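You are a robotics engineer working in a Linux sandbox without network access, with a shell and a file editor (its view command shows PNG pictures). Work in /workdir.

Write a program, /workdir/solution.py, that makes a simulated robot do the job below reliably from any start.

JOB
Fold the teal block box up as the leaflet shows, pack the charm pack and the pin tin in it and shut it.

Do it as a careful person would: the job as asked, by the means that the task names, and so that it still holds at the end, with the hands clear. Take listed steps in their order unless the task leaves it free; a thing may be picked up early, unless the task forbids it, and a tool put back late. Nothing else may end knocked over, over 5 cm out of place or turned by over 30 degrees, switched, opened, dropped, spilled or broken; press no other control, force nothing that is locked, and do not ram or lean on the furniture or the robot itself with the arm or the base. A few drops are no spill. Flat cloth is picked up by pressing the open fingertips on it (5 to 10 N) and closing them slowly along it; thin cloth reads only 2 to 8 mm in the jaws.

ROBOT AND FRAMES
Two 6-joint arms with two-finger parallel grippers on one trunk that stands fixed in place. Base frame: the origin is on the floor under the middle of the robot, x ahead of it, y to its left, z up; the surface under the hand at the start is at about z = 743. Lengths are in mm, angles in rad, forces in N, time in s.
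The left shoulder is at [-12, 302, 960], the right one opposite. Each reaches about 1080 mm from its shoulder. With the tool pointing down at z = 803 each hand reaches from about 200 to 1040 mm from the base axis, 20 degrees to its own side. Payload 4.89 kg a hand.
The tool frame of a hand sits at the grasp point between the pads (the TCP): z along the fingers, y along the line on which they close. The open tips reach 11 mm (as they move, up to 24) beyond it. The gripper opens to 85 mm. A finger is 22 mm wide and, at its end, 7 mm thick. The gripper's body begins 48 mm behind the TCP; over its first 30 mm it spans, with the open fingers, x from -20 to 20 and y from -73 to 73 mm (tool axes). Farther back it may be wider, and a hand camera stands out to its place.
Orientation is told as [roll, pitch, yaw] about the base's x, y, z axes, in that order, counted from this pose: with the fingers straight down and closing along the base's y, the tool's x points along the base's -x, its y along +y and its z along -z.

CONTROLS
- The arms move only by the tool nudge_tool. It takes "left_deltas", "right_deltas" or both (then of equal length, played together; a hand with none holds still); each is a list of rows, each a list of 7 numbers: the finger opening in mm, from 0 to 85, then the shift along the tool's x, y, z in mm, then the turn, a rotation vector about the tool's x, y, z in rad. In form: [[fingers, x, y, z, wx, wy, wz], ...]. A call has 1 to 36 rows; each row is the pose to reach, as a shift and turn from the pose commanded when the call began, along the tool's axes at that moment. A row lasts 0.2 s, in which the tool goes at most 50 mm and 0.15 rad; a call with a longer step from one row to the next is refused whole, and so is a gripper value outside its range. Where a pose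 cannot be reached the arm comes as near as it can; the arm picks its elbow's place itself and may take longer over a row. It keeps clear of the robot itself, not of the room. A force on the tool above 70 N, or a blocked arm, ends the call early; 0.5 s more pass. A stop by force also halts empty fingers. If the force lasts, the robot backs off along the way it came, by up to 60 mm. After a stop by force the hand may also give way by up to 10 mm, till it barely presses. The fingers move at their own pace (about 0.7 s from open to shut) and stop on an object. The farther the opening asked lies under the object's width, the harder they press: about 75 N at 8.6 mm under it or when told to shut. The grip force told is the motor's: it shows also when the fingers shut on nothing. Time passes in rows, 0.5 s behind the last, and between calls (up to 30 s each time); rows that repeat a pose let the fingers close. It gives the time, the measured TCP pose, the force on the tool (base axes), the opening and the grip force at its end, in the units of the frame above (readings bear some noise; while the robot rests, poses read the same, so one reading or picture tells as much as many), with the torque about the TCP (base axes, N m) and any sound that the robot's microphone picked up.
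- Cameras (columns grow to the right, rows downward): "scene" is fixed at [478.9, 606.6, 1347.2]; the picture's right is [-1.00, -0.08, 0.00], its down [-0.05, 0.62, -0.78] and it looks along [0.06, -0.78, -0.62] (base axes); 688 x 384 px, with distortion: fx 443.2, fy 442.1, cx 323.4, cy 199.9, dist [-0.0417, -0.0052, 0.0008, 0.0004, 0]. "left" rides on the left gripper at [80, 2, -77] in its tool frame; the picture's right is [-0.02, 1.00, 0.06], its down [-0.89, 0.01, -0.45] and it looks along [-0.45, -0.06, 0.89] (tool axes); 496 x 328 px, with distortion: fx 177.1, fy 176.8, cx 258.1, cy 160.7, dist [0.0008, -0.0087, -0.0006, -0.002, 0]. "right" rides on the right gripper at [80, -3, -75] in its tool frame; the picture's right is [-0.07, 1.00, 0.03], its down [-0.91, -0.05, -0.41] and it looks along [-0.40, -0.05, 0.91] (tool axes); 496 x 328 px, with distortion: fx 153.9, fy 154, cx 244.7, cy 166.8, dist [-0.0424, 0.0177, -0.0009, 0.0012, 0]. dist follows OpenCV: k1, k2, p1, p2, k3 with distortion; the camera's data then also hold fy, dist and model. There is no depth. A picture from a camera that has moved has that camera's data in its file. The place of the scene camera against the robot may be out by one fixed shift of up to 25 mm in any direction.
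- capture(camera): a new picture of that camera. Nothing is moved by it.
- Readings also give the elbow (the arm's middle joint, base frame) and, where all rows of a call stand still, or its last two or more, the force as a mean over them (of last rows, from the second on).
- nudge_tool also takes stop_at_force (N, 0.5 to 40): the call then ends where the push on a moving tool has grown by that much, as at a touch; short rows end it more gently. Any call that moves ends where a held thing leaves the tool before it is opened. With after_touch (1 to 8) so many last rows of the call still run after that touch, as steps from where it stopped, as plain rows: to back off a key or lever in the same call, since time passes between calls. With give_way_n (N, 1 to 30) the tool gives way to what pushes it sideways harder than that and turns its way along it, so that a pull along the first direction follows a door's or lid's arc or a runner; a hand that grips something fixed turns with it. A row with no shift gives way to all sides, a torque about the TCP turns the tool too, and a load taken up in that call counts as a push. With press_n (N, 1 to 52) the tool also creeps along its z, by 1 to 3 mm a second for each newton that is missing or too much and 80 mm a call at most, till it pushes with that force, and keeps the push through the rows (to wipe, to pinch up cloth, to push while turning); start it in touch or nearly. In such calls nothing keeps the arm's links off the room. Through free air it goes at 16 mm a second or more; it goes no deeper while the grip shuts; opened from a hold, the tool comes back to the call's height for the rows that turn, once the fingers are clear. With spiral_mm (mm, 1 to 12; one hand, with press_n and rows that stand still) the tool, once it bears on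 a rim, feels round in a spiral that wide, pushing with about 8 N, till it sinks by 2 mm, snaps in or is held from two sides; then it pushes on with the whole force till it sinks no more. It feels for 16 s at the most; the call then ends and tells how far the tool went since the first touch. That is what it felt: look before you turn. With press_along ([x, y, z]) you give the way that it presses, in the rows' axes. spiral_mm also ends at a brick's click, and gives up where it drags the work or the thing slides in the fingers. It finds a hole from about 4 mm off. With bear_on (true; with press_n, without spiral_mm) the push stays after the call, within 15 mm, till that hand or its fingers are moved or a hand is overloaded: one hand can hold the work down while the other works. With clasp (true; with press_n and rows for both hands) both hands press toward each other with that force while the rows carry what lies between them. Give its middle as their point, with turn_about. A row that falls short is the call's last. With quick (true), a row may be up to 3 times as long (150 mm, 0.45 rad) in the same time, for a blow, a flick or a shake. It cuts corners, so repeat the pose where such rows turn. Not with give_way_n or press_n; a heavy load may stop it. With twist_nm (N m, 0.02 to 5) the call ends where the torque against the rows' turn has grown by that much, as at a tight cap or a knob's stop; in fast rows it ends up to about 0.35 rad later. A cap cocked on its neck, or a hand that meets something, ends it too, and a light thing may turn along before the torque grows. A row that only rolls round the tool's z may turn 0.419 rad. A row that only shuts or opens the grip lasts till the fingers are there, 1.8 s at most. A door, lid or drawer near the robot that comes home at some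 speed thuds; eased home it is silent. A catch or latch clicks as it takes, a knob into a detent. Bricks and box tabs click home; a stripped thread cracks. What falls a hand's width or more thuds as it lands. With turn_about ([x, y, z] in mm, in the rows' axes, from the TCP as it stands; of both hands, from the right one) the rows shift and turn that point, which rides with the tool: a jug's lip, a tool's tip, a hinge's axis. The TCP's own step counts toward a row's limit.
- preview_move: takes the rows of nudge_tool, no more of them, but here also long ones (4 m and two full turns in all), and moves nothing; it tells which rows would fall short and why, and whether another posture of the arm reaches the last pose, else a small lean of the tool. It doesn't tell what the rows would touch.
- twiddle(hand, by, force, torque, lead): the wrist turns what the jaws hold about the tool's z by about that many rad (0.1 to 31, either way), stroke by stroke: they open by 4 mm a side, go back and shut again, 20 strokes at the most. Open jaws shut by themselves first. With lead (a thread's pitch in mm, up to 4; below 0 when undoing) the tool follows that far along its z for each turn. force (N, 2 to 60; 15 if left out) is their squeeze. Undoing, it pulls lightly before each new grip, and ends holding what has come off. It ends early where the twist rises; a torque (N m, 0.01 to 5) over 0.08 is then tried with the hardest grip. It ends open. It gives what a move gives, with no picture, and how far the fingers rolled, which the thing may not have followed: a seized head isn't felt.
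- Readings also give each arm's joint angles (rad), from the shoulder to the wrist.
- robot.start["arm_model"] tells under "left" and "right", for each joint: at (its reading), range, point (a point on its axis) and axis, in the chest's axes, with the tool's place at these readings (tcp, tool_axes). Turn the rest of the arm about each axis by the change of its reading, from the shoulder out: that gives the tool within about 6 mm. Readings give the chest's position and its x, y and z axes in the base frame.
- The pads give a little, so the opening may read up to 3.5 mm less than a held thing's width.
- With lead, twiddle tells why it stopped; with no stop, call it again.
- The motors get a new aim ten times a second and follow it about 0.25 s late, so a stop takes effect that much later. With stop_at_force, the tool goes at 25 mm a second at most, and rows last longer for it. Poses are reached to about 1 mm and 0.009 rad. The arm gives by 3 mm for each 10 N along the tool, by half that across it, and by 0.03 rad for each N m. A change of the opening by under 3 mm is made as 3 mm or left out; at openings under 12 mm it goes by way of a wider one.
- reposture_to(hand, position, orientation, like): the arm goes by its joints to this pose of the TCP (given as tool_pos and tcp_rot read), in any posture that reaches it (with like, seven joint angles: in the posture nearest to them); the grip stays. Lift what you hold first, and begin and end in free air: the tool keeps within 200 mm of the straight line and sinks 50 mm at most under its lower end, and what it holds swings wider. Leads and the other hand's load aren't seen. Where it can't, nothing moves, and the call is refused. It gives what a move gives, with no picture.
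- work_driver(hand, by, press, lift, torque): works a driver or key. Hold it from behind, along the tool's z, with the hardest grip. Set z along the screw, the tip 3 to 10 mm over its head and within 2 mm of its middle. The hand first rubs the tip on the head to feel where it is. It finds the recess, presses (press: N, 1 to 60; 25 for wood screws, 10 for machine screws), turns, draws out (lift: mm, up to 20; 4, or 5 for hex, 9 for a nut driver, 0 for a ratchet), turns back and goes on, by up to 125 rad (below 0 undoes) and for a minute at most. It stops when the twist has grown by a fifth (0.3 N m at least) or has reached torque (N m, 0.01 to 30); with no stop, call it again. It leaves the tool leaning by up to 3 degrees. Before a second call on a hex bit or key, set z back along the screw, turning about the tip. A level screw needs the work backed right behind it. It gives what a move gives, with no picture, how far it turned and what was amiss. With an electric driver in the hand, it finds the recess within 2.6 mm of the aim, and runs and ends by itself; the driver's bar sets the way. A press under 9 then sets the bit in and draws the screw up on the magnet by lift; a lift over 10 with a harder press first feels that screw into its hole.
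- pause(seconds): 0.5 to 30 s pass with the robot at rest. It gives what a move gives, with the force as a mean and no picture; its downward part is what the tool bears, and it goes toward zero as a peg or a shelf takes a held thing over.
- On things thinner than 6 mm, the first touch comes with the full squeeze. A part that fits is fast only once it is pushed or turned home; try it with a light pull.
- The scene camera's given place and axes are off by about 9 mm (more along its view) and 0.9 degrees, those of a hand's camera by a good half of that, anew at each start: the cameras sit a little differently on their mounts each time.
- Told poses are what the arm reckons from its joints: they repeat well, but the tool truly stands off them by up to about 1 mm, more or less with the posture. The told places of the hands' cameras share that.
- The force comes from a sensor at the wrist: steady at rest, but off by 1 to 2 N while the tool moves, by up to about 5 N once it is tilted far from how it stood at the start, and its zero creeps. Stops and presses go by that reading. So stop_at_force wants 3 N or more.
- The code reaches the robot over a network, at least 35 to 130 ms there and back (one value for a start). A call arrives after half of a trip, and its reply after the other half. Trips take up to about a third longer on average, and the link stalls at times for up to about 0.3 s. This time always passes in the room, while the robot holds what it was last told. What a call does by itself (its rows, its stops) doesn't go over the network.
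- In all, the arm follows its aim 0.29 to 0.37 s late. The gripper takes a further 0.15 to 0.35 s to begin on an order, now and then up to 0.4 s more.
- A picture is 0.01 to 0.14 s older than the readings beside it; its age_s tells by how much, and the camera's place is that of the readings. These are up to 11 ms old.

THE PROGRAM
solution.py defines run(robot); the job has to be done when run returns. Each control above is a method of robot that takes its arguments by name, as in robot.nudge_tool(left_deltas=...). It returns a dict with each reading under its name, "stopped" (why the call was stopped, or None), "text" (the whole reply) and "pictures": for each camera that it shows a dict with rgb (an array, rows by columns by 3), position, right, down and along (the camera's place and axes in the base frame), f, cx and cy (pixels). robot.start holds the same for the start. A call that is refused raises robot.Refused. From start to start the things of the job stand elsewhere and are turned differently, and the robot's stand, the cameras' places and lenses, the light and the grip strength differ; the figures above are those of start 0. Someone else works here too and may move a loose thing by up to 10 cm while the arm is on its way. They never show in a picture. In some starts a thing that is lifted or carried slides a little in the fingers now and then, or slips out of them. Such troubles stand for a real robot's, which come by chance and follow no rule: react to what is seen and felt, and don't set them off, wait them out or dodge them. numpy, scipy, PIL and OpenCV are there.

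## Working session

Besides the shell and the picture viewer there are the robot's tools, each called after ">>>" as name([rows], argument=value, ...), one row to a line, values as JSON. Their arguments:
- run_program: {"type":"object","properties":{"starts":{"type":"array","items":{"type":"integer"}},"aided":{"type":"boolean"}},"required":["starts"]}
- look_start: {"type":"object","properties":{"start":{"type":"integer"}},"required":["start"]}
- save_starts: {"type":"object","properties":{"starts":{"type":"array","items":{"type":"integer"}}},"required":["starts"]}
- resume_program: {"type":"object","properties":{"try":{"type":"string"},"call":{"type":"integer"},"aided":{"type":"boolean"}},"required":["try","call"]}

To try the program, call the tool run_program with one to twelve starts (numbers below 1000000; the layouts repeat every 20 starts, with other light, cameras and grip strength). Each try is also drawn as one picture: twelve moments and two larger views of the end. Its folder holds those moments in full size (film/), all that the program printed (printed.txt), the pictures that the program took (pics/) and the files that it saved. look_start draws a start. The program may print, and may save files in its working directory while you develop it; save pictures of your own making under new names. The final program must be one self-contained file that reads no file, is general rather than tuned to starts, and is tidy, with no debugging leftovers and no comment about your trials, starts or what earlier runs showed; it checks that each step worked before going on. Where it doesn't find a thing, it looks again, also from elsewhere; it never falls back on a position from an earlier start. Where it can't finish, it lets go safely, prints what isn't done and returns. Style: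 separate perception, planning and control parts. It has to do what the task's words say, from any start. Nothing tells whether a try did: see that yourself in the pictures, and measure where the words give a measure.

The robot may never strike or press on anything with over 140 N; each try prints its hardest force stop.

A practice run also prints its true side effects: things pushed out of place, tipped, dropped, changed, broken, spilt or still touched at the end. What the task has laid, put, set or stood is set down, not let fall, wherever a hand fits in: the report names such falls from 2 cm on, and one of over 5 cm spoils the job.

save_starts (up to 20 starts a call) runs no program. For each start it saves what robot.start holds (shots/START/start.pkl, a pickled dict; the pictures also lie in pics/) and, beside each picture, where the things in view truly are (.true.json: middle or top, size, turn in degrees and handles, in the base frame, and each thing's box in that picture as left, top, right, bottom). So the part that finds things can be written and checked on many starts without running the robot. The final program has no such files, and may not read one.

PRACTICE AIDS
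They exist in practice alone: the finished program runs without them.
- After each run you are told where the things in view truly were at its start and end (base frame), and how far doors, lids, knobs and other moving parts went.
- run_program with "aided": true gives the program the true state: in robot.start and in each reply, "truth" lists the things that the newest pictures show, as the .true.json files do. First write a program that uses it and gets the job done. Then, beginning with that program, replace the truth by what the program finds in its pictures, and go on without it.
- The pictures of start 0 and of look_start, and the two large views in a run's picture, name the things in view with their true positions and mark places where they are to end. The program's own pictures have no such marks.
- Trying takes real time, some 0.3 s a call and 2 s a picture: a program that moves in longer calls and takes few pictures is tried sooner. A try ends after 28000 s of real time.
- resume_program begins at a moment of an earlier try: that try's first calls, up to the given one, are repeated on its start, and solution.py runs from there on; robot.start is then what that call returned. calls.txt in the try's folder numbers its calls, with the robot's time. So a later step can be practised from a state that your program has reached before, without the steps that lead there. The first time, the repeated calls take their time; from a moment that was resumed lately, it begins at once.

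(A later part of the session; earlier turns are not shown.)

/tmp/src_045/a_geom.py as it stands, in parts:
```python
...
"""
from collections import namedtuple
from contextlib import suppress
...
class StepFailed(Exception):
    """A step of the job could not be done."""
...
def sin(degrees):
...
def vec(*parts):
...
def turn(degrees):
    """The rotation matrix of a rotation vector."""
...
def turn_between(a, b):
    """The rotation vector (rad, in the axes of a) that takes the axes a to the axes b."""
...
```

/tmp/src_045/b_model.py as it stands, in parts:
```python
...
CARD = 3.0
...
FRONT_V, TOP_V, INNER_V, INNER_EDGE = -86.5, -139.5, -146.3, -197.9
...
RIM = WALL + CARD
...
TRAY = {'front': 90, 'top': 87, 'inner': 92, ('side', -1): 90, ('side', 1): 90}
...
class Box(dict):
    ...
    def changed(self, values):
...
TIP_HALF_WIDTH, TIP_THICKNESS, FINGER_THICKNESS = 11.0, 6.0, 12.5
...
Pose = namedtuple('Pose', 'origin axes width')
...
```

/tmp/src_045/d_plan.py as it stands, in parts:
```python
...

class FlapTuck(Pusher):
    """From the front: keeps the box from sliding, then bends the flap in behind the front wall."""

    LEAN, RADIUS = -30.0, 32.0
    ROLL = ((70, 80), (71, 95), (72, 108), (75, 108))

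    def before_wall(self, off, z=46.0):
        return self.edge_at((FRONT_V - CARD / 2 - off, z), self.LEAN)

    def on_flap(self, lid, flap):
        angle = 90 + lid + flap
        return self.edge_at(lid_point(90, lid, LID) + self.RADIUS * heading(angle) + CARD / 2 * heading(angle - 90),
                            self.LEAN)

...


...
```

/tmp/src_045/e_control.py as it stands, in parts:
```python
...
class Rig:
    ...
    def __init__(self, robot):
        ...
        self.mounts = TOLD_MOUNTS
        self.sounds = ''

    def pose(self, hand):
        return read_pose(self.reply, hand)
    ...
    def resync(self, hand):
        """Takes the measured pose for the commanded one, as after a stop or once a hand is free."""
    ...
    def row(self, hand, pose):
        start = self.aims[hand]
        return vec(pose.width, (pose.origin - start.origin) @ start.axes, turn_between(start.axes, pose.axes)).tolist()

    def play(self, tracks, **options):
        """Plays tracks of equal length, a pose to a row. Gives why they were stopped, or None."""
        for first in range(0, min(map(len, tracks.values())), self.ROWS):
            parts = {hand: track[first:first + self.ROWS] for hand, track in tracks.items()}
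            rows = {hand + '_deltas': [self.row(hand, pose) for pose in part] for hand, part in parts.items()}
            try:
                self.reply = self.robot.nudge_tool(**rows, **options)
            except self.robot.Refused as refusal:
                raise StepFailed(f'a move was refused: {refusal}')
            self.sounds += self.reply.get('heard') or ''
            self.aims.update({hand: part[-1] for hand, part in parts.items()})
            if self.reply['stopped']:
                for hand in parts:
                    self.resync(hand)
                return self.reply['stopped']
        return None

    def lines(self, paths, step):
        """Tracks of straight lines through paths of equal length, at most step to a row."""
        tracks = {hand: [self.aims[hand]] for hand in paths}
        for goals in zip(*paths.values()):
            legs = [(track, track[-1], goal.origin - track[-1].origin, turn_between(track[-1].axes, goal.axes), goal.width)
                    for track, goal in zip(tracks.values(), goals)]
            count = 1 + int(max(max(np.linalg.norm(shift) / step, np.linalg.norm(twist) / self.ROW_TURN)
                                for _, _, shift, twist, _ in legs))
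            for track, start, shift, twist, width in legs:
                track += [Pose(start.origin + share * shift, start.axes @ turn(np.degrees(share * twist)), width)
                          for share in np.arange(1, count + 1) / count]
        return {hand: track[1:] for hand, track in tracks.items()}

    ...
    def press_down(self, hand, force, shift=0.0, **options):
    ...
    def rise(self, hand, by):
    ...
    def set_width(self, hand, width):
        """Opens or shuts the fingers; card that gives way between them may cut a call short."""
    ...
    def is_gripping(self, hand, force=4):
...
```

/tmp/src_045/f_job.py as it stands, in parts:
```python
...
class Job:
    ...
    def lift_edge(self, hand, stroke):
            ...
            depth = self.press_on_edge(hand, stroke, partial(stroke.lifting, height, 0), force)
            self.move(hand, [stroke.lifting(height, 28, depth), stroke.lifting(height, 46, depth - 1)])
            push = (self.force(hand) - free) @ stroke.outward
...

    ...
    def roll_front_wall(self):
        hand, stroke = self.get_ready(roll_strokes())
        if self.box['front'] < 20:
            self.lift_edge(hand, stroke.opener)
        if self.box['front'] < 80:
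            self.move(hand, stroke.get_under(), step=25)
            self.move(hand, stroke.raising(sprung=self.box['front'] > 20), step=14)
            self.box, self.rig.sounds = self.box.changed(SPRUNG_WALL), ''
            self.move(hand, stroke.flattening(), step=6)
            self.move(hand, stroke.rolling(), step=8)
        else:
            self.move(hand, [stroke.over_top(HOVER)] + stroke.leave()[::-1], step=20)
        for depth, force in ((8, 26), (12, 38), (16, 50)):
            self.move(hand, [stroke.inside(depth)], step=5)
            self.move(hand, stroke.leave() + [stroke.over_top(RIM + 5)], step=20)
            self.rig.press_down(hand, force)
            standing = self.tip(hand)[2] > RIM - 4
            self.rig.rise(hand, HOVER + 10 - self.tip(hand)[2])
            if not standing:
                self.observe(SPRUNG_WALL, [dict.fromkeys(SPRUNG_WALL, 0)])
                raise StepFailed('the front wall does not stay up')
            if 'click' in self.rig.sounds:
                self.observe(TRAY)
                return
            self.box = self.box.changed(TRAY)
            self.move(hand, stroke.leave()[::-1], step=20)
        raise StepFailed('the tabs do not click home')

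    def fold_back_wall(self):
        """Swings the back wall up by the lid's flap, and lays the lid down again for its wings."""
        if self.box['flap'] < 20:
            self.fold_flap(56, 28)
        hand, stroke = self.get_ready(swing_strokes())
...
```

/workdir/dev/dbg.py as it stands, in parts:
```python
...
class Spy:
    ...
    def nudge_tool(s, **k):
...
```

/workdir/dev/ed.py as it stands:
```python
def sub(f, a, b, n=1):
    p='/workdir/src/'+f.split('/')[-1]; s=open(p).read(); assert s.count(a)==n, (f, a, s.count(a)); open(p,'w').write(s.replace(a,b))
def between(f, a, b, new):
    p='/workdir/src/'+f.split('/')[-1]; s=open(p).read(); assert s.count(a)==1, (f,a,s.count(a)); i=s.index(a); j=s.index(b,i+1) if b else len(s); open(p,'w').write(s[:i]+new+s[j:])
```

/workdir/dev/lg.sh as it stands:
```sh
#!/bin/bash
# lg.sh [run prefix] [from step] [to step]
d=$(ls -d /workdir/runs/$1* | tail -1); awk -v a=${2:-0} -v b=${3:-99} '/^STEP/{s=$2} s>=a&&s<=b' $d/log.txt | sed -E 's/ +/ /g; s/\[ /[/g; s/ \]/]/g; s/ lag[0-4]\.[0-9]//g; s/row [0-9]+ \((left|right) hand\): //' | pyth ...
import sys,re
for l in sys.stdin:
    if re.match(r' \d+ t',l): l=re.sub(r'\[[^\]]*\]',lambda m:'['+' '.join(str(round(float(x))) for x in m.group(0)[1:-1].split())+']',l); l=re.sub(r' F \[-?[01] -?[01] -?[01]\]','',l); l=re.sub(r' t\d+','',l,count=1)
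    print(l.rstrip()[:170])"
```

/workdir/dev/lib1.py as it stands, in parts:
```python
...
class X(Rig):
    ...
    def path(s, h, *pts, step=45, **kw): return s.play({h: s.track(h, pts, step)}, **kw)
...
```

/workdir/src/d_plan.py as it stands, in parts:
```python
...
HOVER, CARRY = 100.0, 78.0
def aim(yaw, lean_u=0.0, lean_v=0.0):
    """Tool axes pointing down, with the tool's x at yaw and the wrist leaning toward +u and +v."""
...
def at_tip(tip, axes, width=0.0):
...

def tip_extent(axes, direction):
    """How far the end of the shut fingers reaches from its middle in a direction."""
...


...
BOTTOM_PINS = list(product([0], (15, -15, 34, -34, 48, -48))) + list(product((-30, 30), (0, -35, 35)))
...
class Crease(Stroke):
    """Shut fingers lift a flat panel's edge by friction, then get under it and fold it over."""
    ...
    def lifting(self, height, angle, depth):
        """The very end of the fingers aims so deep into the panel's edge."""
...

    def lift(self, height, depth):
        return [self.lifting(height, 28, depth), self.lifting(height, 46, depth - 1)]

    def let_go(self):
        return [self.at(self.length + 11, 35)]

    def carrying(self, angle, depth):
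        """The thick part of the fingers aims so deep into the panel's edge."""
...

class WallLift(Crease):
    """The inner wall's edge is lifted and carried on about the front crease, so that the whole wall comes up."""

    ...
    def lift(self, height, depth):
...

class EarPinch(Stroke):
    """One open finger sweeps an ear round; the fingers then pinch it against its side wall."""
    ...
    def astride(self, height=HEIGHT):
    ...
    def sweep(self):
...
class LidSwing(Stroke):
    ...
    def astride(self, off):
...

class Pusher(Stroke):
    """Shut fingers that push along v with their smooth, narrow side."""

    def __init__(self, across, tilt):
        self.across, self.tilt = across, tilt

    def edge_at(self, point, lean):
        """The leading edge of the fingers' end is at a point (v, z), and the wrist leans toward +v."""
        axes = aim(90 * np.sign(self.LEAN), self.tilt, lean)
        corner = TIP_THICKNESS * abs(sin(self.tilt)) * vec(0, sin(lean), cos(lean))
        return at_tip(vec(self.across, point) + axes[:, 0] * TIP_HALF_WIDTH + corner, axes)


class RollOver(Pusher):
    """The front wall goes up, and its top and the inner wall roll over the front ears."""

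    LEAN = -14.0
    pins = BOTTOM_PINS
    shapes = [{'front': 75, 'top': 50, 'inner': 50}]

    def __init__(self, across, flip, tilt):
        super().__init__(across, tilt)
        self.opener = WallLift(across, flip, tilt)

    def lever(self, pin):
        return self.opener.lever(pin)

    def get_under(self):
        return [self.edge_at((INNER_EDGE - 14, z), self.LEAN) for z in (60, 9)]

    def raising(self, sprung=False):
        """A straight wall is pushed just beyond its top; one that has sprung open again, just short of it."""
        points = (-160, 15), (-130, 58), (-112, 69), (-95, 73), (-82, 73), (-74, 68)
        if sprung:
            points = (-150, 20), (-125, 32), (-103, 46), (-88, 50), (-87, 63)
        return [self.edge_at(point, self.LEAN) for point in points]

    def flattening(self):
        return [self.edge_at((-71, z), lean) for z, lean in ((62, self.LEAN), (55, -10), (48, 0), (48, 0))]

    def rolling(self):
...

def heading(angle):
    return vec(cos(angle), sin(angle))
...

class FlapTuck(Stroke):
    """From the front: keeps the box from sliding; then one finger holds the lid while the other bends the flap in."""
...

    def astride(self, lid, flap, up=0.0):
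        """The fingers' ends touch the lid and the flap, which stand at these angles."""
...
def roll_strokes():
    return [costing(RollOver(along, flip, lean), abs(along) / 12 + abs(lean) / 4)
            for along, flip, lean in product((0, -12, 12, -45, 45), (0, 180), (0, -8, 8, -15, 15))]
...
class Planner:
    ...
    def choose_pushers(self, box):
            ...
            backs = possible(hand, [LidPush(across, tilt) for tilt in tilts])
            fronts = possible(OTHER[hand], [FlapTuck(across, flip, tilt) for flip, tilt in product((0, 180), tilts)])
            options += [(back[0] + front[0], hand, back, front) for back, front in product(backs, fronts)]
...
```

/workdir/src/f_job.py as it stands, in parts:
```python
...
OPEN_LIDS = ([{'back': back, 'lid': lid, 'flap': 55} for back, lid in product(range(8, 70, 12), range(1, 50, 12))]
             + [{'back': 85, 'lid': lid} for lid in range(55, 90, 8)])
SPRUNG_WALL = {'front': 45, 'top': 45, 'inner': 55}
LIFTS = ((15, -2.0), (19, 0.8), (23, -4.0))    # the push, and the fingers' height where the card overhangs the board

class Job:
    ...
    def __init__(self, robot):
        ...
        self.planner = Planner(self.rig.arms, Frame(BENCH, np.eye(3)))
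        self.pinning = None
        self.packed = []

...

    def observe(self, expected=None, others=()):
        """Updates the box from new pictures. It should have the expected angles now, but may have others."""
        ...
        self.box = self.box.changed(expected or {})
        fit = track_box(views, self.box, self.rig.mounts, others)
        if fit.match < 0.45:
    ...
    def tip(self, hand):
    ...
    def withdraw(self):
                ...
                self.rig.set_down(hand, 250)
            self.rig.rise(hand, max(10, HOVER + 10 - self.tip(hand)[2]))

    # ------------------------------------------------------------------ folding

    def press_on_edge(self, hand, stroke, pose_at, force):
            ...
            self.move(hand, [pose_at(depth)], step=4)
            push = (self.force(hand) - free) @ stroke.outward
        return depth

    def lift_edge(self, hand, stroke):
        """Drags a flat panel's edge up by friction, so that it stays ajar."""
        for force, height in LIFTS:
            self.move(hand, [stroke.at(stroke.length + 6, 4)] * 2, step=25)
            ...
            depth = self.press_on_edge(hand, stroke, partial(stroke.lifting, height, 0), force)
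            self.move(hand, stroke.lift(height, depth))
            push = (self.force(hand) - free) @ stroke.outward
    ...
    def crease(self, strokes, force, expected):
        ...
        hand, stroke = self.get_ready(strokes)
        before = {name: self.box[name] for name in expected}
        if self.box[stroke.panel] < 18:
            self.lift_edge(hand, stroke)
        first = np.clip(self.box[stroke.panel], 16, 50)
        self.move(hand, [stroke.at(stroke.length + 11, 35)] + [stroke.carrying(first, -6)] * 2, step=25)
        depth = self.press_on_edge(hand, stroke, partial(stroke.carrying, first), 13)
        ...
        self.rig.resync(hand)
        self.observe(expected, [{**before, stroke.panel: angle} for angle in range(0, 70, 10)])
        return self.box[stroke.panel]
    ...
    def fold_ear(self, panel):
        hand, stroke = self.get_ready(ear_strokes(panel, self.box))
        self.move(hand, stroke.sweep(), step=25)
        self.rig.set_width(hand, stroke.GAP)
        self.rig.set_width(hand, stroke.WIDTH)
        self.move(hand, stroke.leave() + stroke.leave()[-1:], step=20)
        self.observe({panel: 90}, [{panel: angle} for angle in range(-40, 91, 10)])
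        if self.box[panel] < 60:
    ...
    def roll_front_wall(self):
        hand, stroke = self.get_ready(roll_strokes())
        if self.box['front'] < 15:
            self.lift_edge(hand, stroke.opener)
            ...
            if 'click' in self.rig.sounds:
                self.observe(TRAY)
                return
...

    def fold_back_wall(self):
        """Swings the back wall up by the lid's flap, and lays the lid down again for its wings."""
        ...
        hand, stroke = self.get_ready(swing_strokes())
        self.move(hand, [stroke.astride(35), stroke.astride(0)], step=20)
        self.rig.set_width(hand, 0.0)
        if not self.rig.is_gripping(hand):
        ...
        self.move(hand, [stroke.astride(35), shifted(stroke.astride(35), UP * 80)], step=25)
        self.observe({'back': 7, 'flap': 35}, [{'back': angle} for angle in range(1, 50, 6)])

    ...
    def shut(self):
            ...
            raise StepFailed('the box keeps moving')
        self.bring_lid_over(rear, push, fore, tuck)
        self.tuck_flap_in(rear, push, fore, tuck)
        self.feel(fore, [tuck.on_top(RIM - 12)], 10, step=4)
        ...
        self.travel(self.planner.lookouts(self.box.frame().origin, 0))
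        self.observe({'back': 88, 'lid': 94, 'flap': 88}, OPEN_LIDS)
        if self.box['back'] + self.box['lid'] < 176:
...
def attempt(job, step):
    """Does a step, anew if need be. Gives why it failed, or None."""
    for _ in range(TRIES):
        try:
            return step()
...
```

```bash
cd /workdir
python3 - <<'EOF'
import sys; sys.path.insert(0,'dev')
from ed import *
P='d_plan.py'; J='f_job.py'
between(P,"class WallLift(Crease):","class EarPinch(Stroke):","")
sub(P,'''    def lift(self, height, depth):
        return [self.lifting(height, 28, depth), self.lifting(height, 46, depth - 1)]

    def let_go(self):
        return [self.at(self.length + 11, 35)]

''','')
sub(J,"self.move(hand, stroke.lift(height, depth))","self.move(hand, [stroke.lifting(height, 28, depth), stroke.lifting(height, 46, depth - 1)])")
sub(J,'''            push = (self.force(hand) - free) @ stroke.outward
            self.move(hand, stroke.let_go())
            if push > 3:
                return
            self.move(hand, stroke.poses()[:1])
''','''            if (self.force(hand) - free) @ stroke.outward > 3:
                return
            self.move(hand, [stroke.at(stroke.length + 11, 35), stroke.poses()[0]])
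''')
sub(J,'''"""Drags a flat panel's edge up by friction, so that it stays ajar."""''','''"""Drags a flat panel's edge up by friction, so far that it will stay ajar."""''')
sub(J,"self.move(hand, [stroke.at(stroke.length + 11, 35)] + [stroke.carrying(first, -6)] * 2, step=25)","self.move(hand, [stroke.at(stroke.length + 11, 35)] * 2 + [stroke.carrying(first, -6)] * 2, step=25)")
between(P,"class Pusher(Stroke):","def heading(angle):",'''class Pusher(Stroke):
    """Fingers that push along v, at one place across the box. Points are (v, z); the wrist leans toward +v."""

    def __init__(self, across, tilt, flip=0):
        self.across, self.tilt, self.flip = across, tilt, flip

    def edge_at(self, point, lean):
        """Shut fingers go with their smooth, narrow side first; the leading edge of their end is at a point."""
        axes = aim(90 * np.sign(self.LEAN), self.tilt, lean)
        corner = TIP_THICKNESS * abs(sin(self.tilt)) * heading(90 - lean)
        return at_tip(vec(self.across, point + corner) + axes[:, 0] * TIP_HALF_WIDTH, axes)

    def jaws_at(self, point, lean, width):
        """The fingers stand one behind the other; the middle between their ends is at a point."""
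        corner = TIP_HALF_WIDTH * abs(sin(self.tilt)) * heading(90 - lean)
        return at_tip(vec(self.across, point + corner), aim(self.flip, self.tilt, lean), width)


class RollOver(Pusher):
    """The front wall goes up, and its top and the inner wall roll over the front ears."""

    LEAN, MIDDLE = -25.0, FRONT_V + 3.5
    pins = BOTTOM_PINS
    shapes = [{'front': 75, 'top': 50, 'inner': 50}]

    def __init__(self, across, tilt, flip):
        super().__init__(across, tilt, flip)
        self.opener = Crease('inner', INNER_V - INNER_EDGE + CARD * (abs(across) > 20), 0, across, flip, tilt)

    def lever(self, pin):
        return self.opener.lever(pin)

    def get_under(self):
        return ([self.opener.lifting(0, 58, 2)] * 2 + [self.opener.at(self.opener.length + 11, 40)]
                + [self.edge_at((INNER_EDGE - 12, z), -12) for z in (40, 7)])

    def raising(self):
        """The fingers push the wall by its top, since the two creases there are softer than the one at its foot."""
        points = (-180, 11), (-145, 11), (-138, 22), (-126, 38), (-110, 53), (-95, 68), (-82, 73), (-74, 68)
        return [self.edge_at(point, self.LEAN) for point in points]

    def flattening(self):
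        return [self.edge_at((-71, z), lean) for z, lean in ((62, self.LEAN), (55, -10), (48, 0), (48, 0))]

    def letting_go(self):
        return [self.edge_at(point, -12) for point in ((-82, 73), (-165, 73))] + [self.jaws_at((-180, 63), -12, 40)]

    def rolling(self):
        """The inner finger sweeps over the wall and takes the inner wall down; the outer one backs the wall up."""
        return [self.jaws_at((v, z), lean, width) for v, z, lean, width in
                ((-120, 63, -25, 40), (-71.5, 55, -25, 40), (-70, 45, -15, 40), (-71.5, 24, 0, 36), (-76, 14, 0, 27),
                 (self.MIDDLE, 13, 0, 13))]

    def over_top(self, z, width=0.0):
        return self.jaws_at((self.MIDDLE + 1, z), 0, width)

    def poses(self):
        return (self.opener.poses()[:2] + self.get_under()[-2:] + self.raising()[::3] + self.letting_go()[1:]
                + self.rolling()[::2] + [self.over_top(HOVER)])


''')
sub(P,"RollOver(along, flip, lean)","RollOver(along, lean, flip)")
between(P,"class FlapTuck(Stroke):","    def astride(self, lid, flap, up=0.0):",'''class FlapTuck(Pusher):
    """From the front: keeps the box from sliding; then one finger holds the lid while the other bends the flap in."""

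    LEAN, WIDTH = -22.0, 42.0
    ROLL = ((70, 80), (71, 95), (71, 110), (75, 106), (80, 97))

    def at(self, point):
        return self.jaws_at(point, self.LEAN, self.WIDTH)

    def before_wall(self, off, z=40.0):
        return self.jaws_at((FRONT_V - CARD / 2 - 8 - off, z), -33, 0.0)

''')
sub(P,"FlapTuck(across, flip, tilt) for flip, tilt in product((0, 180), tilts)","FlapTuck(across, tilt, flip) for tilt, flip in product(tilts, (0, 180))")
between(J,"        if self.box['front'] < 15:","    def fold_back_wall(self):",'''        if self.box['front'] < 20:
            self.crease_front_wall(hand, stroke)
        else:
            self.move(hand, stroke.letting_go()[-1:], step=25)
        self.rig.sounds = ''
        self.move(hand, stroke.rolling(), step=6)
        self.rig.set_width(hand, 4.0)
        self.rig.set_width(hand, 24.0)
        self.move(hand, [stroke.over_top(HOVER, 24.0)], step=25)
        self.observe(TRAY, [SPRUNG_WALL, dict.fromkeys(SPRUNG_WALL, 0)])
        if self.box['front'] < 80:
            raise StepFailed('the front wall does not stay up')
        for force in (26, 38, 50):
            self.move(hand, [stroke.over_top(HOVER)] * 2 + [stroke.over_top(RIM + 5)], step=20)
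            self.rig.press_down(hand, force)
            self.rig.rise(hand, HOVER + 10 - RIM)
            if 'click' in self.rig.sounds:
                return
        raise StepFailed('the tabs do not click home')

    def crease_front_wall(self, hand, stroke):
        """Stands the wall up and presses its top flat, then lets both spring back."""
        self.lift_edge(hand, stroke.opener)
        self.move(hand, stroke.get_under(), step=25)
        self.move(hand, stroke.raising(), step=12)
        self.box = self.box.changed(SPRUNG_WALL)
        self.move(hand, stroke.flattening(), step=6)
        self.move(hand, stroke.letting_go(), step=25)

''')
between('e_control.py',"        for goals in zip(*paths.values()):","        return {hand: track[1:]",'''        for goals in zip(*paths.values()):
            starts = [track[-1] for track in tracks.values()]
            count = 1 + int(max(max(np.linalg.norm(goal.origin - start.origin) / step,
                                    np.linalg.norm(turn_between(start.axes, goal.axes)) / self.ROW_TURN)
                                for start, goal in zip(starts, goals)))
            for track, start, goal in zip(tracks.values(), starts, goals):
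                track += [blend(start, goal, (row + 1) / count) for row in range(count)]
''')
sub(P,'''def tip_extent(axes, direction):''','''def blend(start, goal, share):
    return Pose(start.origin + share * (goal.origin - start.origin),
                start.axes @ turn(np.degrees(share * turn_between(start.axes, goal.axes))),
                (1 - share) * start.width + share * goal.width)


def tip_extent(axes, direction):''')
sub('e_control.py',"        return vec(pose.width, (pose.origin - start.origin) @ start.axes, turn_between(start.axes, pose.axes)).tolist()","""        shift = (pose.origin - start.origin) @ start.axes
        return vec(round(pose.width, 2), shift, turn_between(start.axes, pose.axes)).tolist()""")
EOF
cat > dev/x_slow.py <<'EOF'
# one call per waypoint, to see the angles
_mv = Job.move
def _slow(self, hand, poses, step=40.0):
    if step <= 12 and len(poses) > 3:
        for p in poses: _mv(self, hand, [p], step)
    else: _mv(self, hand, poses, step)
Job.move = _slow
TRIES = 1
EOF
cat > dev/plan_all.sh <<'EOF'
cd /workdir; (python3 dev/t3.py 0 1 2 3 4 5 6 7 8 9 > /tmp/a.txt & python3 dev/t3.py 10 11 12 13 14 15 16 17 18 19 > /tmp/b.txt; wait); cat /tmp/a.txt /tmp/b.txt | awk '{n=split($0,a,"|"); printf "%s %s %s; ", $1, $10, (($0 ~ /FAIL/)?$0:a[n])}'; echo
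EOF
bash dev/plan_all.sh; python3 dev/build.py from=045_start9:7 last=7 extra=x_slow.py
```

```text
0 R*0/13  l 0 0 0 2.9s 1.1s; 1 R*0/23  l 0 0 0 2.4s 1.1s; 2 R*0/23  l 0 0 0 1.9s 1.2s; 3 R*0/6  l 0 0 -15 1.4s 1.0s; 4 R*0/23  l 0 0 0 1.3s 1.0s; 5 R*0/13  l 0 0 0 1.5s 1.0s; 6 R*0/12  l 0 0 -15 1.2s 0.9s; 7 R*8/7  l 0 15 -28 1.1s 0.8s; 8 L*0/13  r 0 0 0 2.5s 0.9s; 9 R*0/13  l 0 28 0 2.3s 1.3s; 10 R*2/6  l 0 0 -15 1.6s 1.0s; 11 R*0/23  l 0 0 0 2.6s 1.5s; 12 R*0/13  l 0 15 0 2.4s 1.3s; 13 R*0/15  l 0 0 -15 1.2s 0.8s; 14 R*0/13  l 0 0 0 2.6s 1.4s; 15 R*0/23  l 0 0 0 2.5s 1.5s; 16 R*8/32  l 0 15 -28 1.4s 0.9s; 17 R*0/23  l 0 0 0 1.2s 1.0s; 18 R*0/24  l 0 15 0 2.0s 1.2s; 19 R*0/13  l 0 0 0 1.2s 1.0s; 
resume 045_start9 call 145
```

>>> resume_program(try="045_start9", call=145, aided=true)

```text
start 9: the program ran to its end; ended at 276 s after 36 calls; force stops 0; side effects: none; picture: runs/047_start9/film.png
truly, at the start (base frame, mm): teal block box middle [453.0, -29.0, 744.0], turned 19.0 degrees; charm pack middle [458.0, -380.0, 753.0], turned 66.0 degrees; teal block box inside top [453.0, -27.0, 746.0], turned 19.0 degrees; pin tin middle [341.0, -382.0, 755.0], turned 85.0 degrees; teal block box right side middle [556.0, 6.0, 744.0], turned to -0.0 degrees (shut 90.0, open 0.0); teal block box right back ear middle [520.0, 113.0, 744.0], turned to 0.0 degrees (shut 90.0, open 0.0); purple-edged project board middle [455.0, -23.0, 738.0], turned -90.0 degrees; teal block box right front ear middle [592.0, -101.0, 744.0], turned to -0.0 degrees (shut 90.0, open 0.0); teal block box back wall middle [417.0, 79.0, 744.0], turned to -0.0 degrees (shut 90.0, open 0.0); block box leaflet middle [779.0, -118.0, 866.0], turned -95.0 degrees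; teal block box front wall middle [489.0, -136.0, 744.0], turned to -0.0 degrees (shut 90.0, open 0.0); teal block box right lid wing middle [474.0, 215.0, 744.0], turned to 0.0 degrees (shut 90.0, open 0.0); teal block box wall top middle [499.0, -164.0, 744.0], turned to -0.0 degrees (shut 90.0, open 0.0); teal block box lid middle [382.0, 181.0, 744.0], turned to -0.0 degrees (shut 90.0, open 0.0); teal block box left side middle [351.0, -63.0, 744.0], turned to -0.0 degrees (shut 90.0, open 0.0); teal block box inner wall middle [508.0, -192.0, 744.0], turned to -0.0 degrees (shut 90.0, open 0.0)
truly, at the end (base frame, mm): teal block box middle [449.0, -2.0, 744.0], turned 19.0 degrees; charm pack middle [454.0, -353.0, 753.0], turned 66.0 degrees; teal block box inside top [448.0, -1.0, 746.0], turned 19.0 degrees; pin tin middle [336.0, -355.0, 755.0], turned 85.0 degrees; teal block box left side middle [371.0, -29.0, 771.0], turned to 89.0 degrees (shut 90.0, open 0.0); purple-edged project board middle [448.0, 4.0, 738.0], turned -90.0 degrees; teal block box left front ear middle [425.0, -97.0, 771.0], turned to 91.5 degrees (shut 90.0, open 0.0); teal block box right front ear middle [525.0, -65.0, 771.0], turned to 88.6 degrees (shut 90.0, open 0.0); teal block box right side middle [526.0, 24.0, 771.0], turned to 89.4 degrees (shut 90.0, open 0.0); teal block box inner wall middle [502.0, -159.0, 762.0], turned to 42.4 degrees (shut 90.0, open 0.0); teal block box left back ear middle [372.0, 59.0, 771.0], turned to 91.5 degrees (shut 90.0, open 0.0); teal block box front wall middle [485.0, -110.0, 744.0], turned to 0.0 degrees (shut 90.0, open 0.0); teal block box wall top middle [495.0, -138.0, 744.0], turned to 0.2 degrees (shut 90.0, open 0.0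); teal block box right back ear middle [472.0, 94.0, 771.0], turned to 89.5 degrees (shut 90.0, open 0.0); teal block box back wall middle [412.0, 105.0, 744.0], turned to 0.4 degrees (shut 90.0, open 0.0); teal block box lid middle [378.0, 207.0, 744.0], turned to -0.4 degrees (shut 90.0, open 0.0)
truly, parts that move: teal block box right side turns from 90 (shut) to 0 (open) degrees: -0 at the start, -0 to 89.5 on the way, 89.4 at the end; teal block box right back ear turns from 90 (shut) to 0 (open) degrees: 0 at the start, 0 to 89.6 on the way, 89.5 at the end; teal block box right front ear turns from 90 (shut) to 0 (open) degrees: -0 at the start, -0 to 88.6 on the way, 88.6 at the end; teal block box back wall turns from 90 (shut) to 0 (open) degrees: -0 at the start, -0 to 0.4 on the way, 0.4 at the end; teal block box front wall turns from 90 (shut) to 0 (open) degrees: -0 at the start, -0.1 to 0.2 on the way, 0 at the end; teal block box right lid wing turns from 90 (shut) to 0 (open) degrees: 0 at the start, 0 to 0 on the way, 0 at the end; teal block box wall top turns from 90 (shut) to 0 (open) degrees: -0 at the start, -1.5 to 15 on the way, 0.2 at the end; teal block box lid turns from 90 (shut) to 0 (open) degrees: -0 at the start, -0.4 to -0 on the way, -0.4 at the end
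step 7 failed: the front wall does not stay up
GAVE UP roll the front wall over and lock it
t=276 calls=181 real=92
```

```bash
cd /workdir && dev/lg.sh "" 7 7 | sed -n 12,60p; python3 dev/build.py from=045_start7:14 extra=x_slow.py
```

```text
 157 r2 [3 -163 30] lag19.8 F [-6 -40 30] wt=0 iw=42
 158 r2 [3 -141 44] lag12.6 F [-2 -13 30] iw=72
 159 r2 [1 -120 49] F [1 -2 2] wt=9 iw=87
 160 r2 [1 -105 63] wt=0 iw=42
 161 r2 [0 -92 67]
 162 r1 [1 -84 63]
 163 r2 [1 -81 57]
 164 r2 [0 -82 52]
 165 r2 [1 -81 47]
 166 r1 [1 -81 48]
 167 r18 [0 -180 63] w40.3/40 g0
 168 r10 [1 -120 62] w40.3/40 g0
 169 r9 [1 -72 54] w40.3/40 g0
 170 r2 [-1 -70 44] w40.3/40 g0
 171 r4 [0 -71 24] w37.7/36 g0
 172 r2 [-1 -76 13] w27.6/27 g0
 173 r2 [0 -83 12] w13.5/13 g0
 174 r1 [-1 -82 13] w2.9/4 g0
 175 r1 [0 -82 13] w23.9/24 g0
 176 r4 [2 -82 100] w23.9/24 g0
 match 0.87 cpu 0.3
 OBS 179 err [-0.9 -2.7 -0.8] -0.1 iw 0/42 lbe 95/92 rbe 85/90
FAILED the front wall does not stay up
 180 l4 [-2 -10 91] lag19.2
 181 r2 [-2 -107 110] w23.9/24 g0
END err [-0.8 -2.5 -0.8] -0.2 iw 0/42 lbe 95/92 rbe 85/90
resume 045_start7 call 335
```

>>> resume_program(try="045_start7", call=335, aided=true)

```text
start 7: the program ran to its end; ended at 542 s after 25 calls; force stops 1, the hardest at 70 N; side effects: none; picture: runs/048_start7/film.png
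truly, at the start (base frame, mm): teal block box middle [703.0, 215.0, 745.0], turned 55.0 degrees; charm pack middle [824.0, -142.0, 754.0], turned -31.0 degrees; teal block box inside top [702.0, 216.0, 746.0], turned 55.0 degrees; pin tin middle [969.0, 2.0, 756.0], turned 8.0 degrees; teal block box back wall middle [610.0, 279.0, 745.0], turned to -0.0 degrees (shut 90.0, open 0.0); teal block box left back ear middle [549.0, 190.0, 745.0], turned to 0.0 degrees (shut 90.0, open 0.0); teal block box lid middle [521.0, 341.0, 745.0], turned to 0.0 degrees (shut 90.0, open 0.0); teal block box right back ear middle [672.0, 368.0, 745.0], turned to 0.0 degrees (shut 90.0, open 0.0); purple-edged project board middle [700.0, 218.0, 739.0], turned -51.0 degrees; teal block box left lid wing middle [463.0, 263.0, 745.0], turned to 0.0 degrees (shut 90.0, open 0.0); teal block box right lid wing middle [574.0, 423.0, 745.0], turned to 0.0 degrees (shut 90.0, open 0.0); teal block box left side middle [641.0, 126.0, 745.0], turned to -0.0 degrees (shut 90.0, open 0.0); teal block box right side middle [765.0, 304.0, 745.0], turned to -0.0 degrees (shut 90.0, open 0.0); teal block box lid flap middle [437.0, 400.0, 745.0], turned to 0.0 degrees (shut 90.0, open 0.0); teal block box front wall middle [796.0, 150.0, 745.0], turned to -0.0 degrees (shut 90.0, open 0.0); teal block box left front ear middle [734.0, 62.0, 745.0], turned to -0.0 degrees (shut 90.0, open 0.0)
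truly, at the end (base frame, mm): teal block box middle [717.0, 199.0, 745.0], turned 53.0 degrees; teal block box lid flap middle [776.0, 155.0, 804.0], turned to 92.3 degrees (shut 90.0, open 0.0); teal block box wall top middle [784.0, 149.0, 798.0], turned to 89.4 degrees (shut 90.0, open 0.0); teal block box lid middle [710.0, 205.0, 812.0], turned to 83.3 degrees (shut 90.0, open 0.0); teal block box front wall middle [787.0, 147.0, 771.0], turned to 89.5 degrees (shut 90.0, open 0.0); teal block box back wall middle [647.0, 253.0, 771.0], turned to 86.8 degrees (shut 90.0, open 0.0); teal block box right back ear middle [682.0, 291.0, 771.0], turned to 89.4 degrees (shut 90.0, open 0.0); teal block box left lid wing middle [671.0, 141.0, 792.0], turned to 97.0 degrees (shut 90.0, open 0.0); teal block box right lid wing middle [760.0, 260.0, 792.0], turned to 97.1 degrees (shut 90.0, open 0.0); teal block box left side middle [668.0, 135.0, 771.0], turned to 90.4 degrees (shut 90.0, open 0.0); teal block box right side middle [766.0, 265.0, 771.0], turned to 90.0 degrees (shut 90.0, open 0.0); purple-edged project board middle [702.0, 218.0, 739.0], turned -52.0 degrees; block box leaflet middle [970.0, 429.0, 867.0], turned -46.0 degrees
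truly, parts that move: teal block box back wall turns from 90 (shut) to 0 (open) degrees: -0 at the start, -0 to 90.5 on the way, 86.8 at the end; teal block box left back ear turns from 90 (shut) to 0 (open) degrees: 0 at the start, -78.9 to 167.7 on the way, 90.1 at the end; teal block box lid turns from 90 (shut) to 0 (open) degrees: 0 at the start, -1.6 to 83.3 on the way, 83.3 at the end; teal block box right back ear turns from 90 (shut) to 0 (open) degrees: 0 at the start, -78.8 to 168.2 on the way, 89.4 at the end; teal block box left lid wing turns from 90 (shut) to 0 (open) degrees: 0 at the start, 0 to 172 on the way, 97 at the end; teal block box right lid wing turns from 90 (shut) to 0 (open) degrees: 0 at the start, 0 to 172 on the way, 97.1 at the end; teal block box left side turns from 90 (shut) to 0 (open) degrees: -0 at the start, -0 to 162 on the way, 90.4 at the end; teal block box right side turns from 90 (shut) to 0 (open) degrees: -0 at the start, -0 to 162 on the way, 90 at the end
step 14 failed: stopped in row 4 (right hand): the held thing left the tool; the commanded pose is now the measured 
GAVE UP shut the box
t=542 calls=360 real=63
```

```bash
cd /workdir && dev/lg.sh "" 14 14
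```

```text
STEP 14 shut the box call 336
 337 l19 [-2 358 137] r19 [0 -111 104] F [0 -1 2] fw=90 wt=90 iw=90 lf=52 ls=90 llw=97 lfe=90 rs=90 rlw=97 rfe=90
 match 0.90 cpu 0.2
 OBS 340 err [-0.4 0.4 -0.6] 0.1 rbe 99/92
 341 r5 [1 -100 44] lbe=90 rbe=92
 342 l6 [-1 343 11] F [2 1 0]
 343 l28 [-1 15 122] F [2 2 0] bw=90 l=48
 344 r5 [1 -152 129] w42.2/42 g0
 345 l6 [0 -5 92] F [1 2 1] l=67
 match 0.91 cpu 0.4
 OBS 348 err [-0.5 -0.2 -0.6] 0.2 rbe 100/91
 349 r4 [1 -73 128] w42.2/42 g0
 350 r4 [1 -73 106] F [-1 -2 2] w42.2/42 g0 l=70 lf=57
 351 l8 [-1 109 45]
 352 l3 [0 100 45] F [0 2 -1]
 353 r4 [0 -65 101] F [0 -3 2] w42.9/42 g1 lf=75
 354 r3 [0 -59 96] F [0 -4 2] w42.9/42 g2 bw=89 l=72 lf=86
 355 r3 [0 -52 94] F [-1 -4 2] w42.9/42 g1 lf=102
 356 r3 [0 -55 86] F [0 -3 3] w43.6/42 g3 l=76
 357 r4 [0 -59 76] F [0 -1 2] w43.6/42 g3 bw=90 l=79 lf=97
 358 r4 [0 -74 75] F [-1 0 2] w39.9/42 g0 bw=87 l=83 lf=92 rbe=89 the held thing left the tool
FAILED stopped in the held thing left the tool; the commanded pose is now the measured one
 359 l3 [0 99 110]
 360 r2 [0 -74 110] w42.9/42 g0
END err [0. 13.6 -0.6] -0.4 bw 90/87 l 68/83 lf 53/92 rbe 100/89
```

```bash
cd /workdir && dev/lg.sh 047 7 7 | sed -n 1,13p; grep -n "^ *15[0-9] " runs/047_start9/log.txt | cut -c1-150 | tail -8;  sed -n '140,160p' runs/047_start9/calls.txt | tr '\n' ';'
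```

```text
STEP 7 roll the front wall over and lock it call 146
 147 r14 [1 -209 100] ls=89 lbe=92 lfe=92 rs=90 rbe=90 rfe=89
 148 r5 [1 -210 4]
 149 r8 [1 -210 0] FELT
 150 r3 [0 -203 0] F [1 -4 1]
 151 r1 [0 -202 0] F [-1 -12 1]
 152 r1 [0 -201 0] F [-1 -15 1]
 153 r2 [0 -189 34] lag5.4 F [-3 -13 6] wt=15 iw=25
 154 r18 [0 -220 4] wt=-2 iw=10
 155 r3 [0 -204 10] lag14.0 F [-8 -36 8] iw=16
 156 r3 [3 -173 14] lag19.3 F [-1 -49 16] iw=21
 157 r2 [3 -163 30] lag19.8 F [-6 -40 30] wt=0 iw=42
 158 r2 [3 -141 44] lag12.6 F [-2 -13 30] iw=72
7:   152 t230 r1 [   0.  -201.4    0.1] lag4.7 F [ -1.  -14.6   1.3]   
8:   153 t231 r2 [   0.4 -188.8   34.2] lag5.4 F [ -2.8 -12.8   6.1] wt=15 iw=25   
9:   154 t235 r18 [   0.  -220.4    4.5] lag0.3 F [ 0.3 -0.3 -0.5] wt=-2 iw=10   
10:   155 t237 r3 [   0.3 -204.    10.1] lag14.0 F [ -7.5 -35.6   8.5] iw=16   
11:   156 t238 r3 [   3.2 -172.9   14.1] lag19.3 F [ -1.1 -48.8  15.9] iw=21   
12:   157 t239 r2 [   2.9 -163.3   29.8] lag19.8 F [ -5.5 -40.4  30.5] wt=0 iw=42   
13:   158 t240 r2 [   3.  -141.3   44.4] lag12.6 F [ -2.5 -13.4  30.4] iw=72   
14:   159 t242 r2 [   1.3 -120.4   49.1] lag1.5 F [ 0.9 -2.2  1.6] wt=9 iw=87   
140 211.6 s nudge_tool;141 215.1 s nudge_tool;142 215.2 s capture;143 215.3 s capture;144 215.4 s capture;145 216.9 s pause;146 218.0 s pause;147 222.3 s nudge_tool;148 224.1 s nudge_tool;149 226.2 s nudge_tool;150 227.6 s nudge_tool;151 228.6 s nudge_tool;152 229.6 s nudge_tool;153 230.7 s nudge_tool;154 235.1 s nudge_tool;155 236.6 s nudge_tool;156 237.9 s nudge_tool;157 239.1 s nudge_tool;158 240.3 s nudge_tool;159 241.5 s nudge_tool;160 242.7 s nudge_tool;
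```

```bash
cd /workdir
python3 - <<'EOF'
import sys; sys.path.insert(0,'dev')
from ed import *
P='d_plan.py'; J='f_job.py'; C='e_control.py'
between(P,"    def get_under(self):","    def raising(self):",'''    def opening(self):
        return [self.opener.lifting(0, angle, 5) for angle in (58, 72, 72)] + [self.opener.at(self.opener.length + 11, 45)]

    def get_under(self):
        return [self.edge_at((INNER_EDGE - 10, z), -12) for z in (45, 7)]

''')
sub(P,"self.get_under()[-2:]","self.get_under()")
sub(P,"(-110, 53), (-95, 68), (-82, 73), (-74, 68)","(-110, 53), (-95, 66), (-82, 70), (-74, 67)")
between(J,"        if self.box['front'] < 20:","        self.rig.sounds = ''","""        self.doubts = FRONT_WALLS
        if self.box['front'] < 20:
            self.crease_front_wall(hand, stroke)
        self.move(hand, stroke.letting_go()[-1:], step=25)
""")
sub(J,"        self.observe(TRAY, [SPRUNG_WALL, dict.fromkeys(SPRUNG_WALL, 0)])","        self.observe(TRAY)")
sub(J,'''        self.lift_edge(hand, stroke.opener)
        self.move(hand, stroke.get_under(), step=25)''','''        if self.box['top'] + self.box['inner'] < 18:
            self.lift_edge(hand, stroke.opener)
            self.move(hand, stroke.opening(), step=25)
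        self.move(hand, stroke.get_under(), step=25)''')
sub(J,"LIFTS = (","FRONT_WALLS = [SPRUNG_WALL] + [{'front': 0, 'top': 0, 'inner': angle} for angle in range(0, 70, 15)]\nLIFTS = (")
EOF
sed -n '/^def fit_box/,/^def find_board/p' src/c_percept.py
```

```text
def fit_box(views, box, freedom, mounts, radii=(14, 8, 5, 3, 3)):
    """Fits the box, and the cameras' seats on their mounts, to the teal edges in some views.

    freedom gives the expected error of each value of the box that may change, and the columns of
    the mounts' spread are their independent errors. The match is the share of edges that fit.
    """
    count = len(freedom)
    prior = vec([box[key] for key in freedom], mounts.values.ravel())
    spread = block_diag(np.diag(list(freedom.values())), mounts.spread)

    def apply(offset):
        values = prior + spread @ offset
        seats = values[count:].reshape(-1, 6)
        for view in views:
            view.remount(seats[CAMERAS.index(view.name)])
        return box.changed(dict(zip(freedom, values))), seats

    def errors(offset):
        frames = apply(offset)[0].placements()
        return np.hstack([match.errors(frames) for match in matches])

    offset, identity = np.zeros(len(prior)), np.eye(len(prior))
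    for radius in radii:
        state = apply(offset)[0]
        matches = [EdgeMatch(view, state, radius) for view in views]
        residual = errors(offset)
        slopes = np.column_stack([(errors(offset + 0.01 * row) - residual) / 0.01 for row in identity])
        step = np.zeros(len(prior))
        for _ in range(6):
            weights = 0.25 / (1 + ((residual + slopes @ step) / (0.5 * radius)) ** 2)
            certainty = slopes.T * weights @ slopes + identity
            step = -np.linalg.solve(certainty, slopes.T * weights @ residual + offset)
        offset = offset + step
    match = np.count_nonzero(np.abs(errors(offset)) < 2.5) / max(40, sum(match.expected for match in matches))
    variance = (spread @ np.linalg.solve(certainty, spread.T))[count:, count:] + (0.12 * TOLD_MOUNTS.spread) ** 2
    state, seats = apply(offset)
    return Fit(state, Mounts(seats, np.linalg.cholesky(variance)), match)


def track_box(views, box, mounts, shapes):
    """Fits a box that is about as expected, but may have been moved or have one of some other shapes."""
    def fitted(box, *radii):
        locked = TRAY if box['inner'] == TRAY['inner'] else {}
        loose = {name: 6.0 for name in PANELS if box[name] and name not in locked}
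        return fit_box(views, box, {'x': 6.0, 'y': 6.0, 'yaw': 2.5, **loose}, mounts, *radii)

    fit = fitted(box)
    if fit.match < 0.7:
        found = find_box(views, box, 160, box['yaw'] + np.arange(-60, 61, 3)) or box
        fit = max(fit, fitted(found, WIDE_RADII), key=lambda fit: fit.match)
    if shapes:
        places = (box, fit.box)
        rival = min((place.changed(shape) for place, shape in product(places, shapes)), key=partial(mismatch, views))
        if mismatch(views, rival) < min(mismatch(views, place) for place in places) - 400:
            fit = fitted(rival)
    return fit
```

```bash
cd /workdir && python3 - <<'EOF'
import sys; sys.path.insert(0,'dev')
from ed import *
P='d_plan.py'; J='f_job.py'; C='e_control.py'
sub(J,"        self.pinning = None\n        self.packed = []","        self.doubts = ()    # other shapes that the box may have been left in by the step at hand\n        self.pinning = None\n        self.packed = []")
sub(J,"def observe(self, expected=None, others=()):","def observe(self, expected=None):")
sub(J,"self.rig.mounts, others)","self.rig.mounts, self.doubts)")
sub(J,"""        before = {name: self.box[name] for name in expected}
""","""        before = {name: self.box[name] for name in expected}
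        self.doubts = [expected] + [{**before, stroke.panel: angle} for angle in range(0, 70, 10)]
""")
sub(J,"self.observe(expected, [{**before, stroke.panel: angle} for angle in range(0, 70, 10)])","self.observe(expected)")
sub(J,"""        self.move(hand, stroke.sweep(), step=25)
""","""        self.doubts = [{panel: angle} for angle in range(-40, 91, 10)]
        self.move(hand, stroke.sweep(), step=25)
""")
sub(J,"self.observe({panel: 90}, [{panel: angle} for angle in range(-40, 91, 10)])","self.observe({panel: 90})")
sub(J,"""        self.move(hand, [stroke.astride(35), stroke.astride(0)], step=20)
""","""        self.doubts = [{'back': angle} for angle in range(1, 50, 6)]
        self.move(hand, [stroke.astride(35), stroke.astride(0)], step=20)
""")
sub(J,"self.observe({'back': 7, 'flap': 35}, [{'back': angle} for angle in range(1, 50, 6)])","self.observe({'back': 7, 'flap': 35})")
sub(J,"""        self.bring_lid_over(rear, push, fore, tuck)
""","""        self.doubts = OPEN_LIDS
        self.bring_lid_over(rear, push, fore, tuck)
""")
sub(J,", OPEN_LIDS)",")",2)
sub(J,'''            self.rig.rise(hand, max(10, HOVER + 10 - self.tip(hand)[2]))
''','''            self.rig.rise(hand, max(10, HOVER + 10 - self.tip(hand)[2]))
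        if self.doubts:
            self.observe()
''')
sub(J,'''Gives why it failed, or None."""
''','''Gives why it failed, or None."""
    job.doubts = ()
''')
between(C,"    def play(self, tracks, **options):","    def lines(self, paths, step):",'''    def play(self, tracks, **options):
        """Plays tracks of equal length, a pose to a row. Gives why they were stopped, or None."""
        done = 0
        while done < min(map(len, tracks.values())):
            parts = {hand: track[done:done + self.ROWS] for hand, track in tracks.items()}
            rows = {hand + '_deltas': [self.row(hand, pose) for pose in part] for hand, part in parts.items()}
            try:
                self.reply = self.robot.nudge_tool(**rows, **options)
            except self.robot.Refused as refusal:
                raise StepFailed(f'a move was refused: {refusal}')
            self.sounds += self.reply.get('heard') or ''
            self.aims.update({hand: part[-1] for hand, part in parts.items()})
            stopped = self.reply['stopped']
            if not stopped:
                done += self.ROWS
                continue
            for hand in parts:
                self.resync(hand)
            # Card that has leant on the fingers is taken for a lost load too, which is no reason to stop.
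            let_go = re.search(r'row (\\d+).*left the tool', stopped)
            if self.laden or not let_go:
                return stopped
            done += int(let_go[1]) - 1
        return None

''')
sub(C,"        self.sounds = ''\n","        self.sounds = ''\n        self.laden = False\n")
sub('a_geom.py',"from collections import namedtuple","import re\nfrom collections import namedtuple")
EOF
grep -n "set_width\|laden" src/*.py; grep -h "left the tool" runs/04[35]*/log.txt | cut -c1-170 | head
```

```text
src/e_control.py:15:        self.laden = False
src/e_control.py:58:            if self.laden or not let_go:
src/e_control.py:103:    def set_width(self, hand, width):
src/e_control.py:112:            self.set_width(hand, width)
src/e_control.py:119:        self.set_width(hand, min(OPEN, self.pose(hand).width + 13))
src/f_job.py:231:        self.rig.set_width(hand, stroke.GAP)
src/f_job.py:232:        self.rig.set_width(hand, stroke.WIDTH)
src/f_job.py:246:        self.rig.set_width(hand, 4.0)
src/f_job.py:247:        self.rig.set_width(hand, 24.0)
src/f_job.py:278:        self.rig.set_width(hand, 0.0)
src/f_job.py:283:        self.rig.set_width(hand, stroke.WIDTH)
```

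```bash
cd /workdir && python3 - <<'EOF'
import sys; sys.path.insert(0,'dev')
from ed import *
C='e_control.py'
between(C,"    def play(self, tracks, **options):","    def lines(self, paths, step):",'''    def nudge(self, tracks, **options):
        rows = {hand + '_deltas': [self.row(hand, pose) for pose in track] for hand, track in tracks.items()}
        try:
            self.reply = self.robot.nudge_tool(**rows, **options)
        except self.robot.Refused as refusal:
            raise StepFailed(f'a move was refused: {refusal}')
        self.sounds += self.reply.get('heard') or ''
        for hand, track in tracks.items():
            self.aims[hand] = track[-1]
            if self.reply['stopped']:
                self.resync(hand)
        return self.reply['stopped']

    def play(self, tracks, **options):
        """Plays tracks of equal length, a pose to a row. Gives why they were stopped, or None.

        Card that ceases to lean on open fingers is reported as a lost load; the tracks then go on.
        """
        done = false_alarms = 0
        while done < min(map(len, tracks.values())):
            stopped = self.nudge({hand: track[done:done + self.ROWS] for hand, track in tracks.items()}, **options)
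            lost = re.search(r'row (\\d+).*left the tool', stopped or '')
            if lost and not self.laden and false_alarms < 4:
                done, false_alarms = done + int(lost[1]) - 1, false_alarms + 1
            elif stopped:
                return stopped
            else:
                done += self.ROWS
        return None

''')
between(C,"    def set_width(self, hand, width):","    def grip_lightly",'''    def set_width(self, hand, width):
        self.laden = False
        self.play({hand: [self.aims[hand]._replace(width=width)]})
        self.laden = self.is_gripping(hand)

''')
EOF
python3 dev/build.py from=045_start9:7 last=7 extra=x_slow.py
```

```text
resume 045_start9 call 145
```

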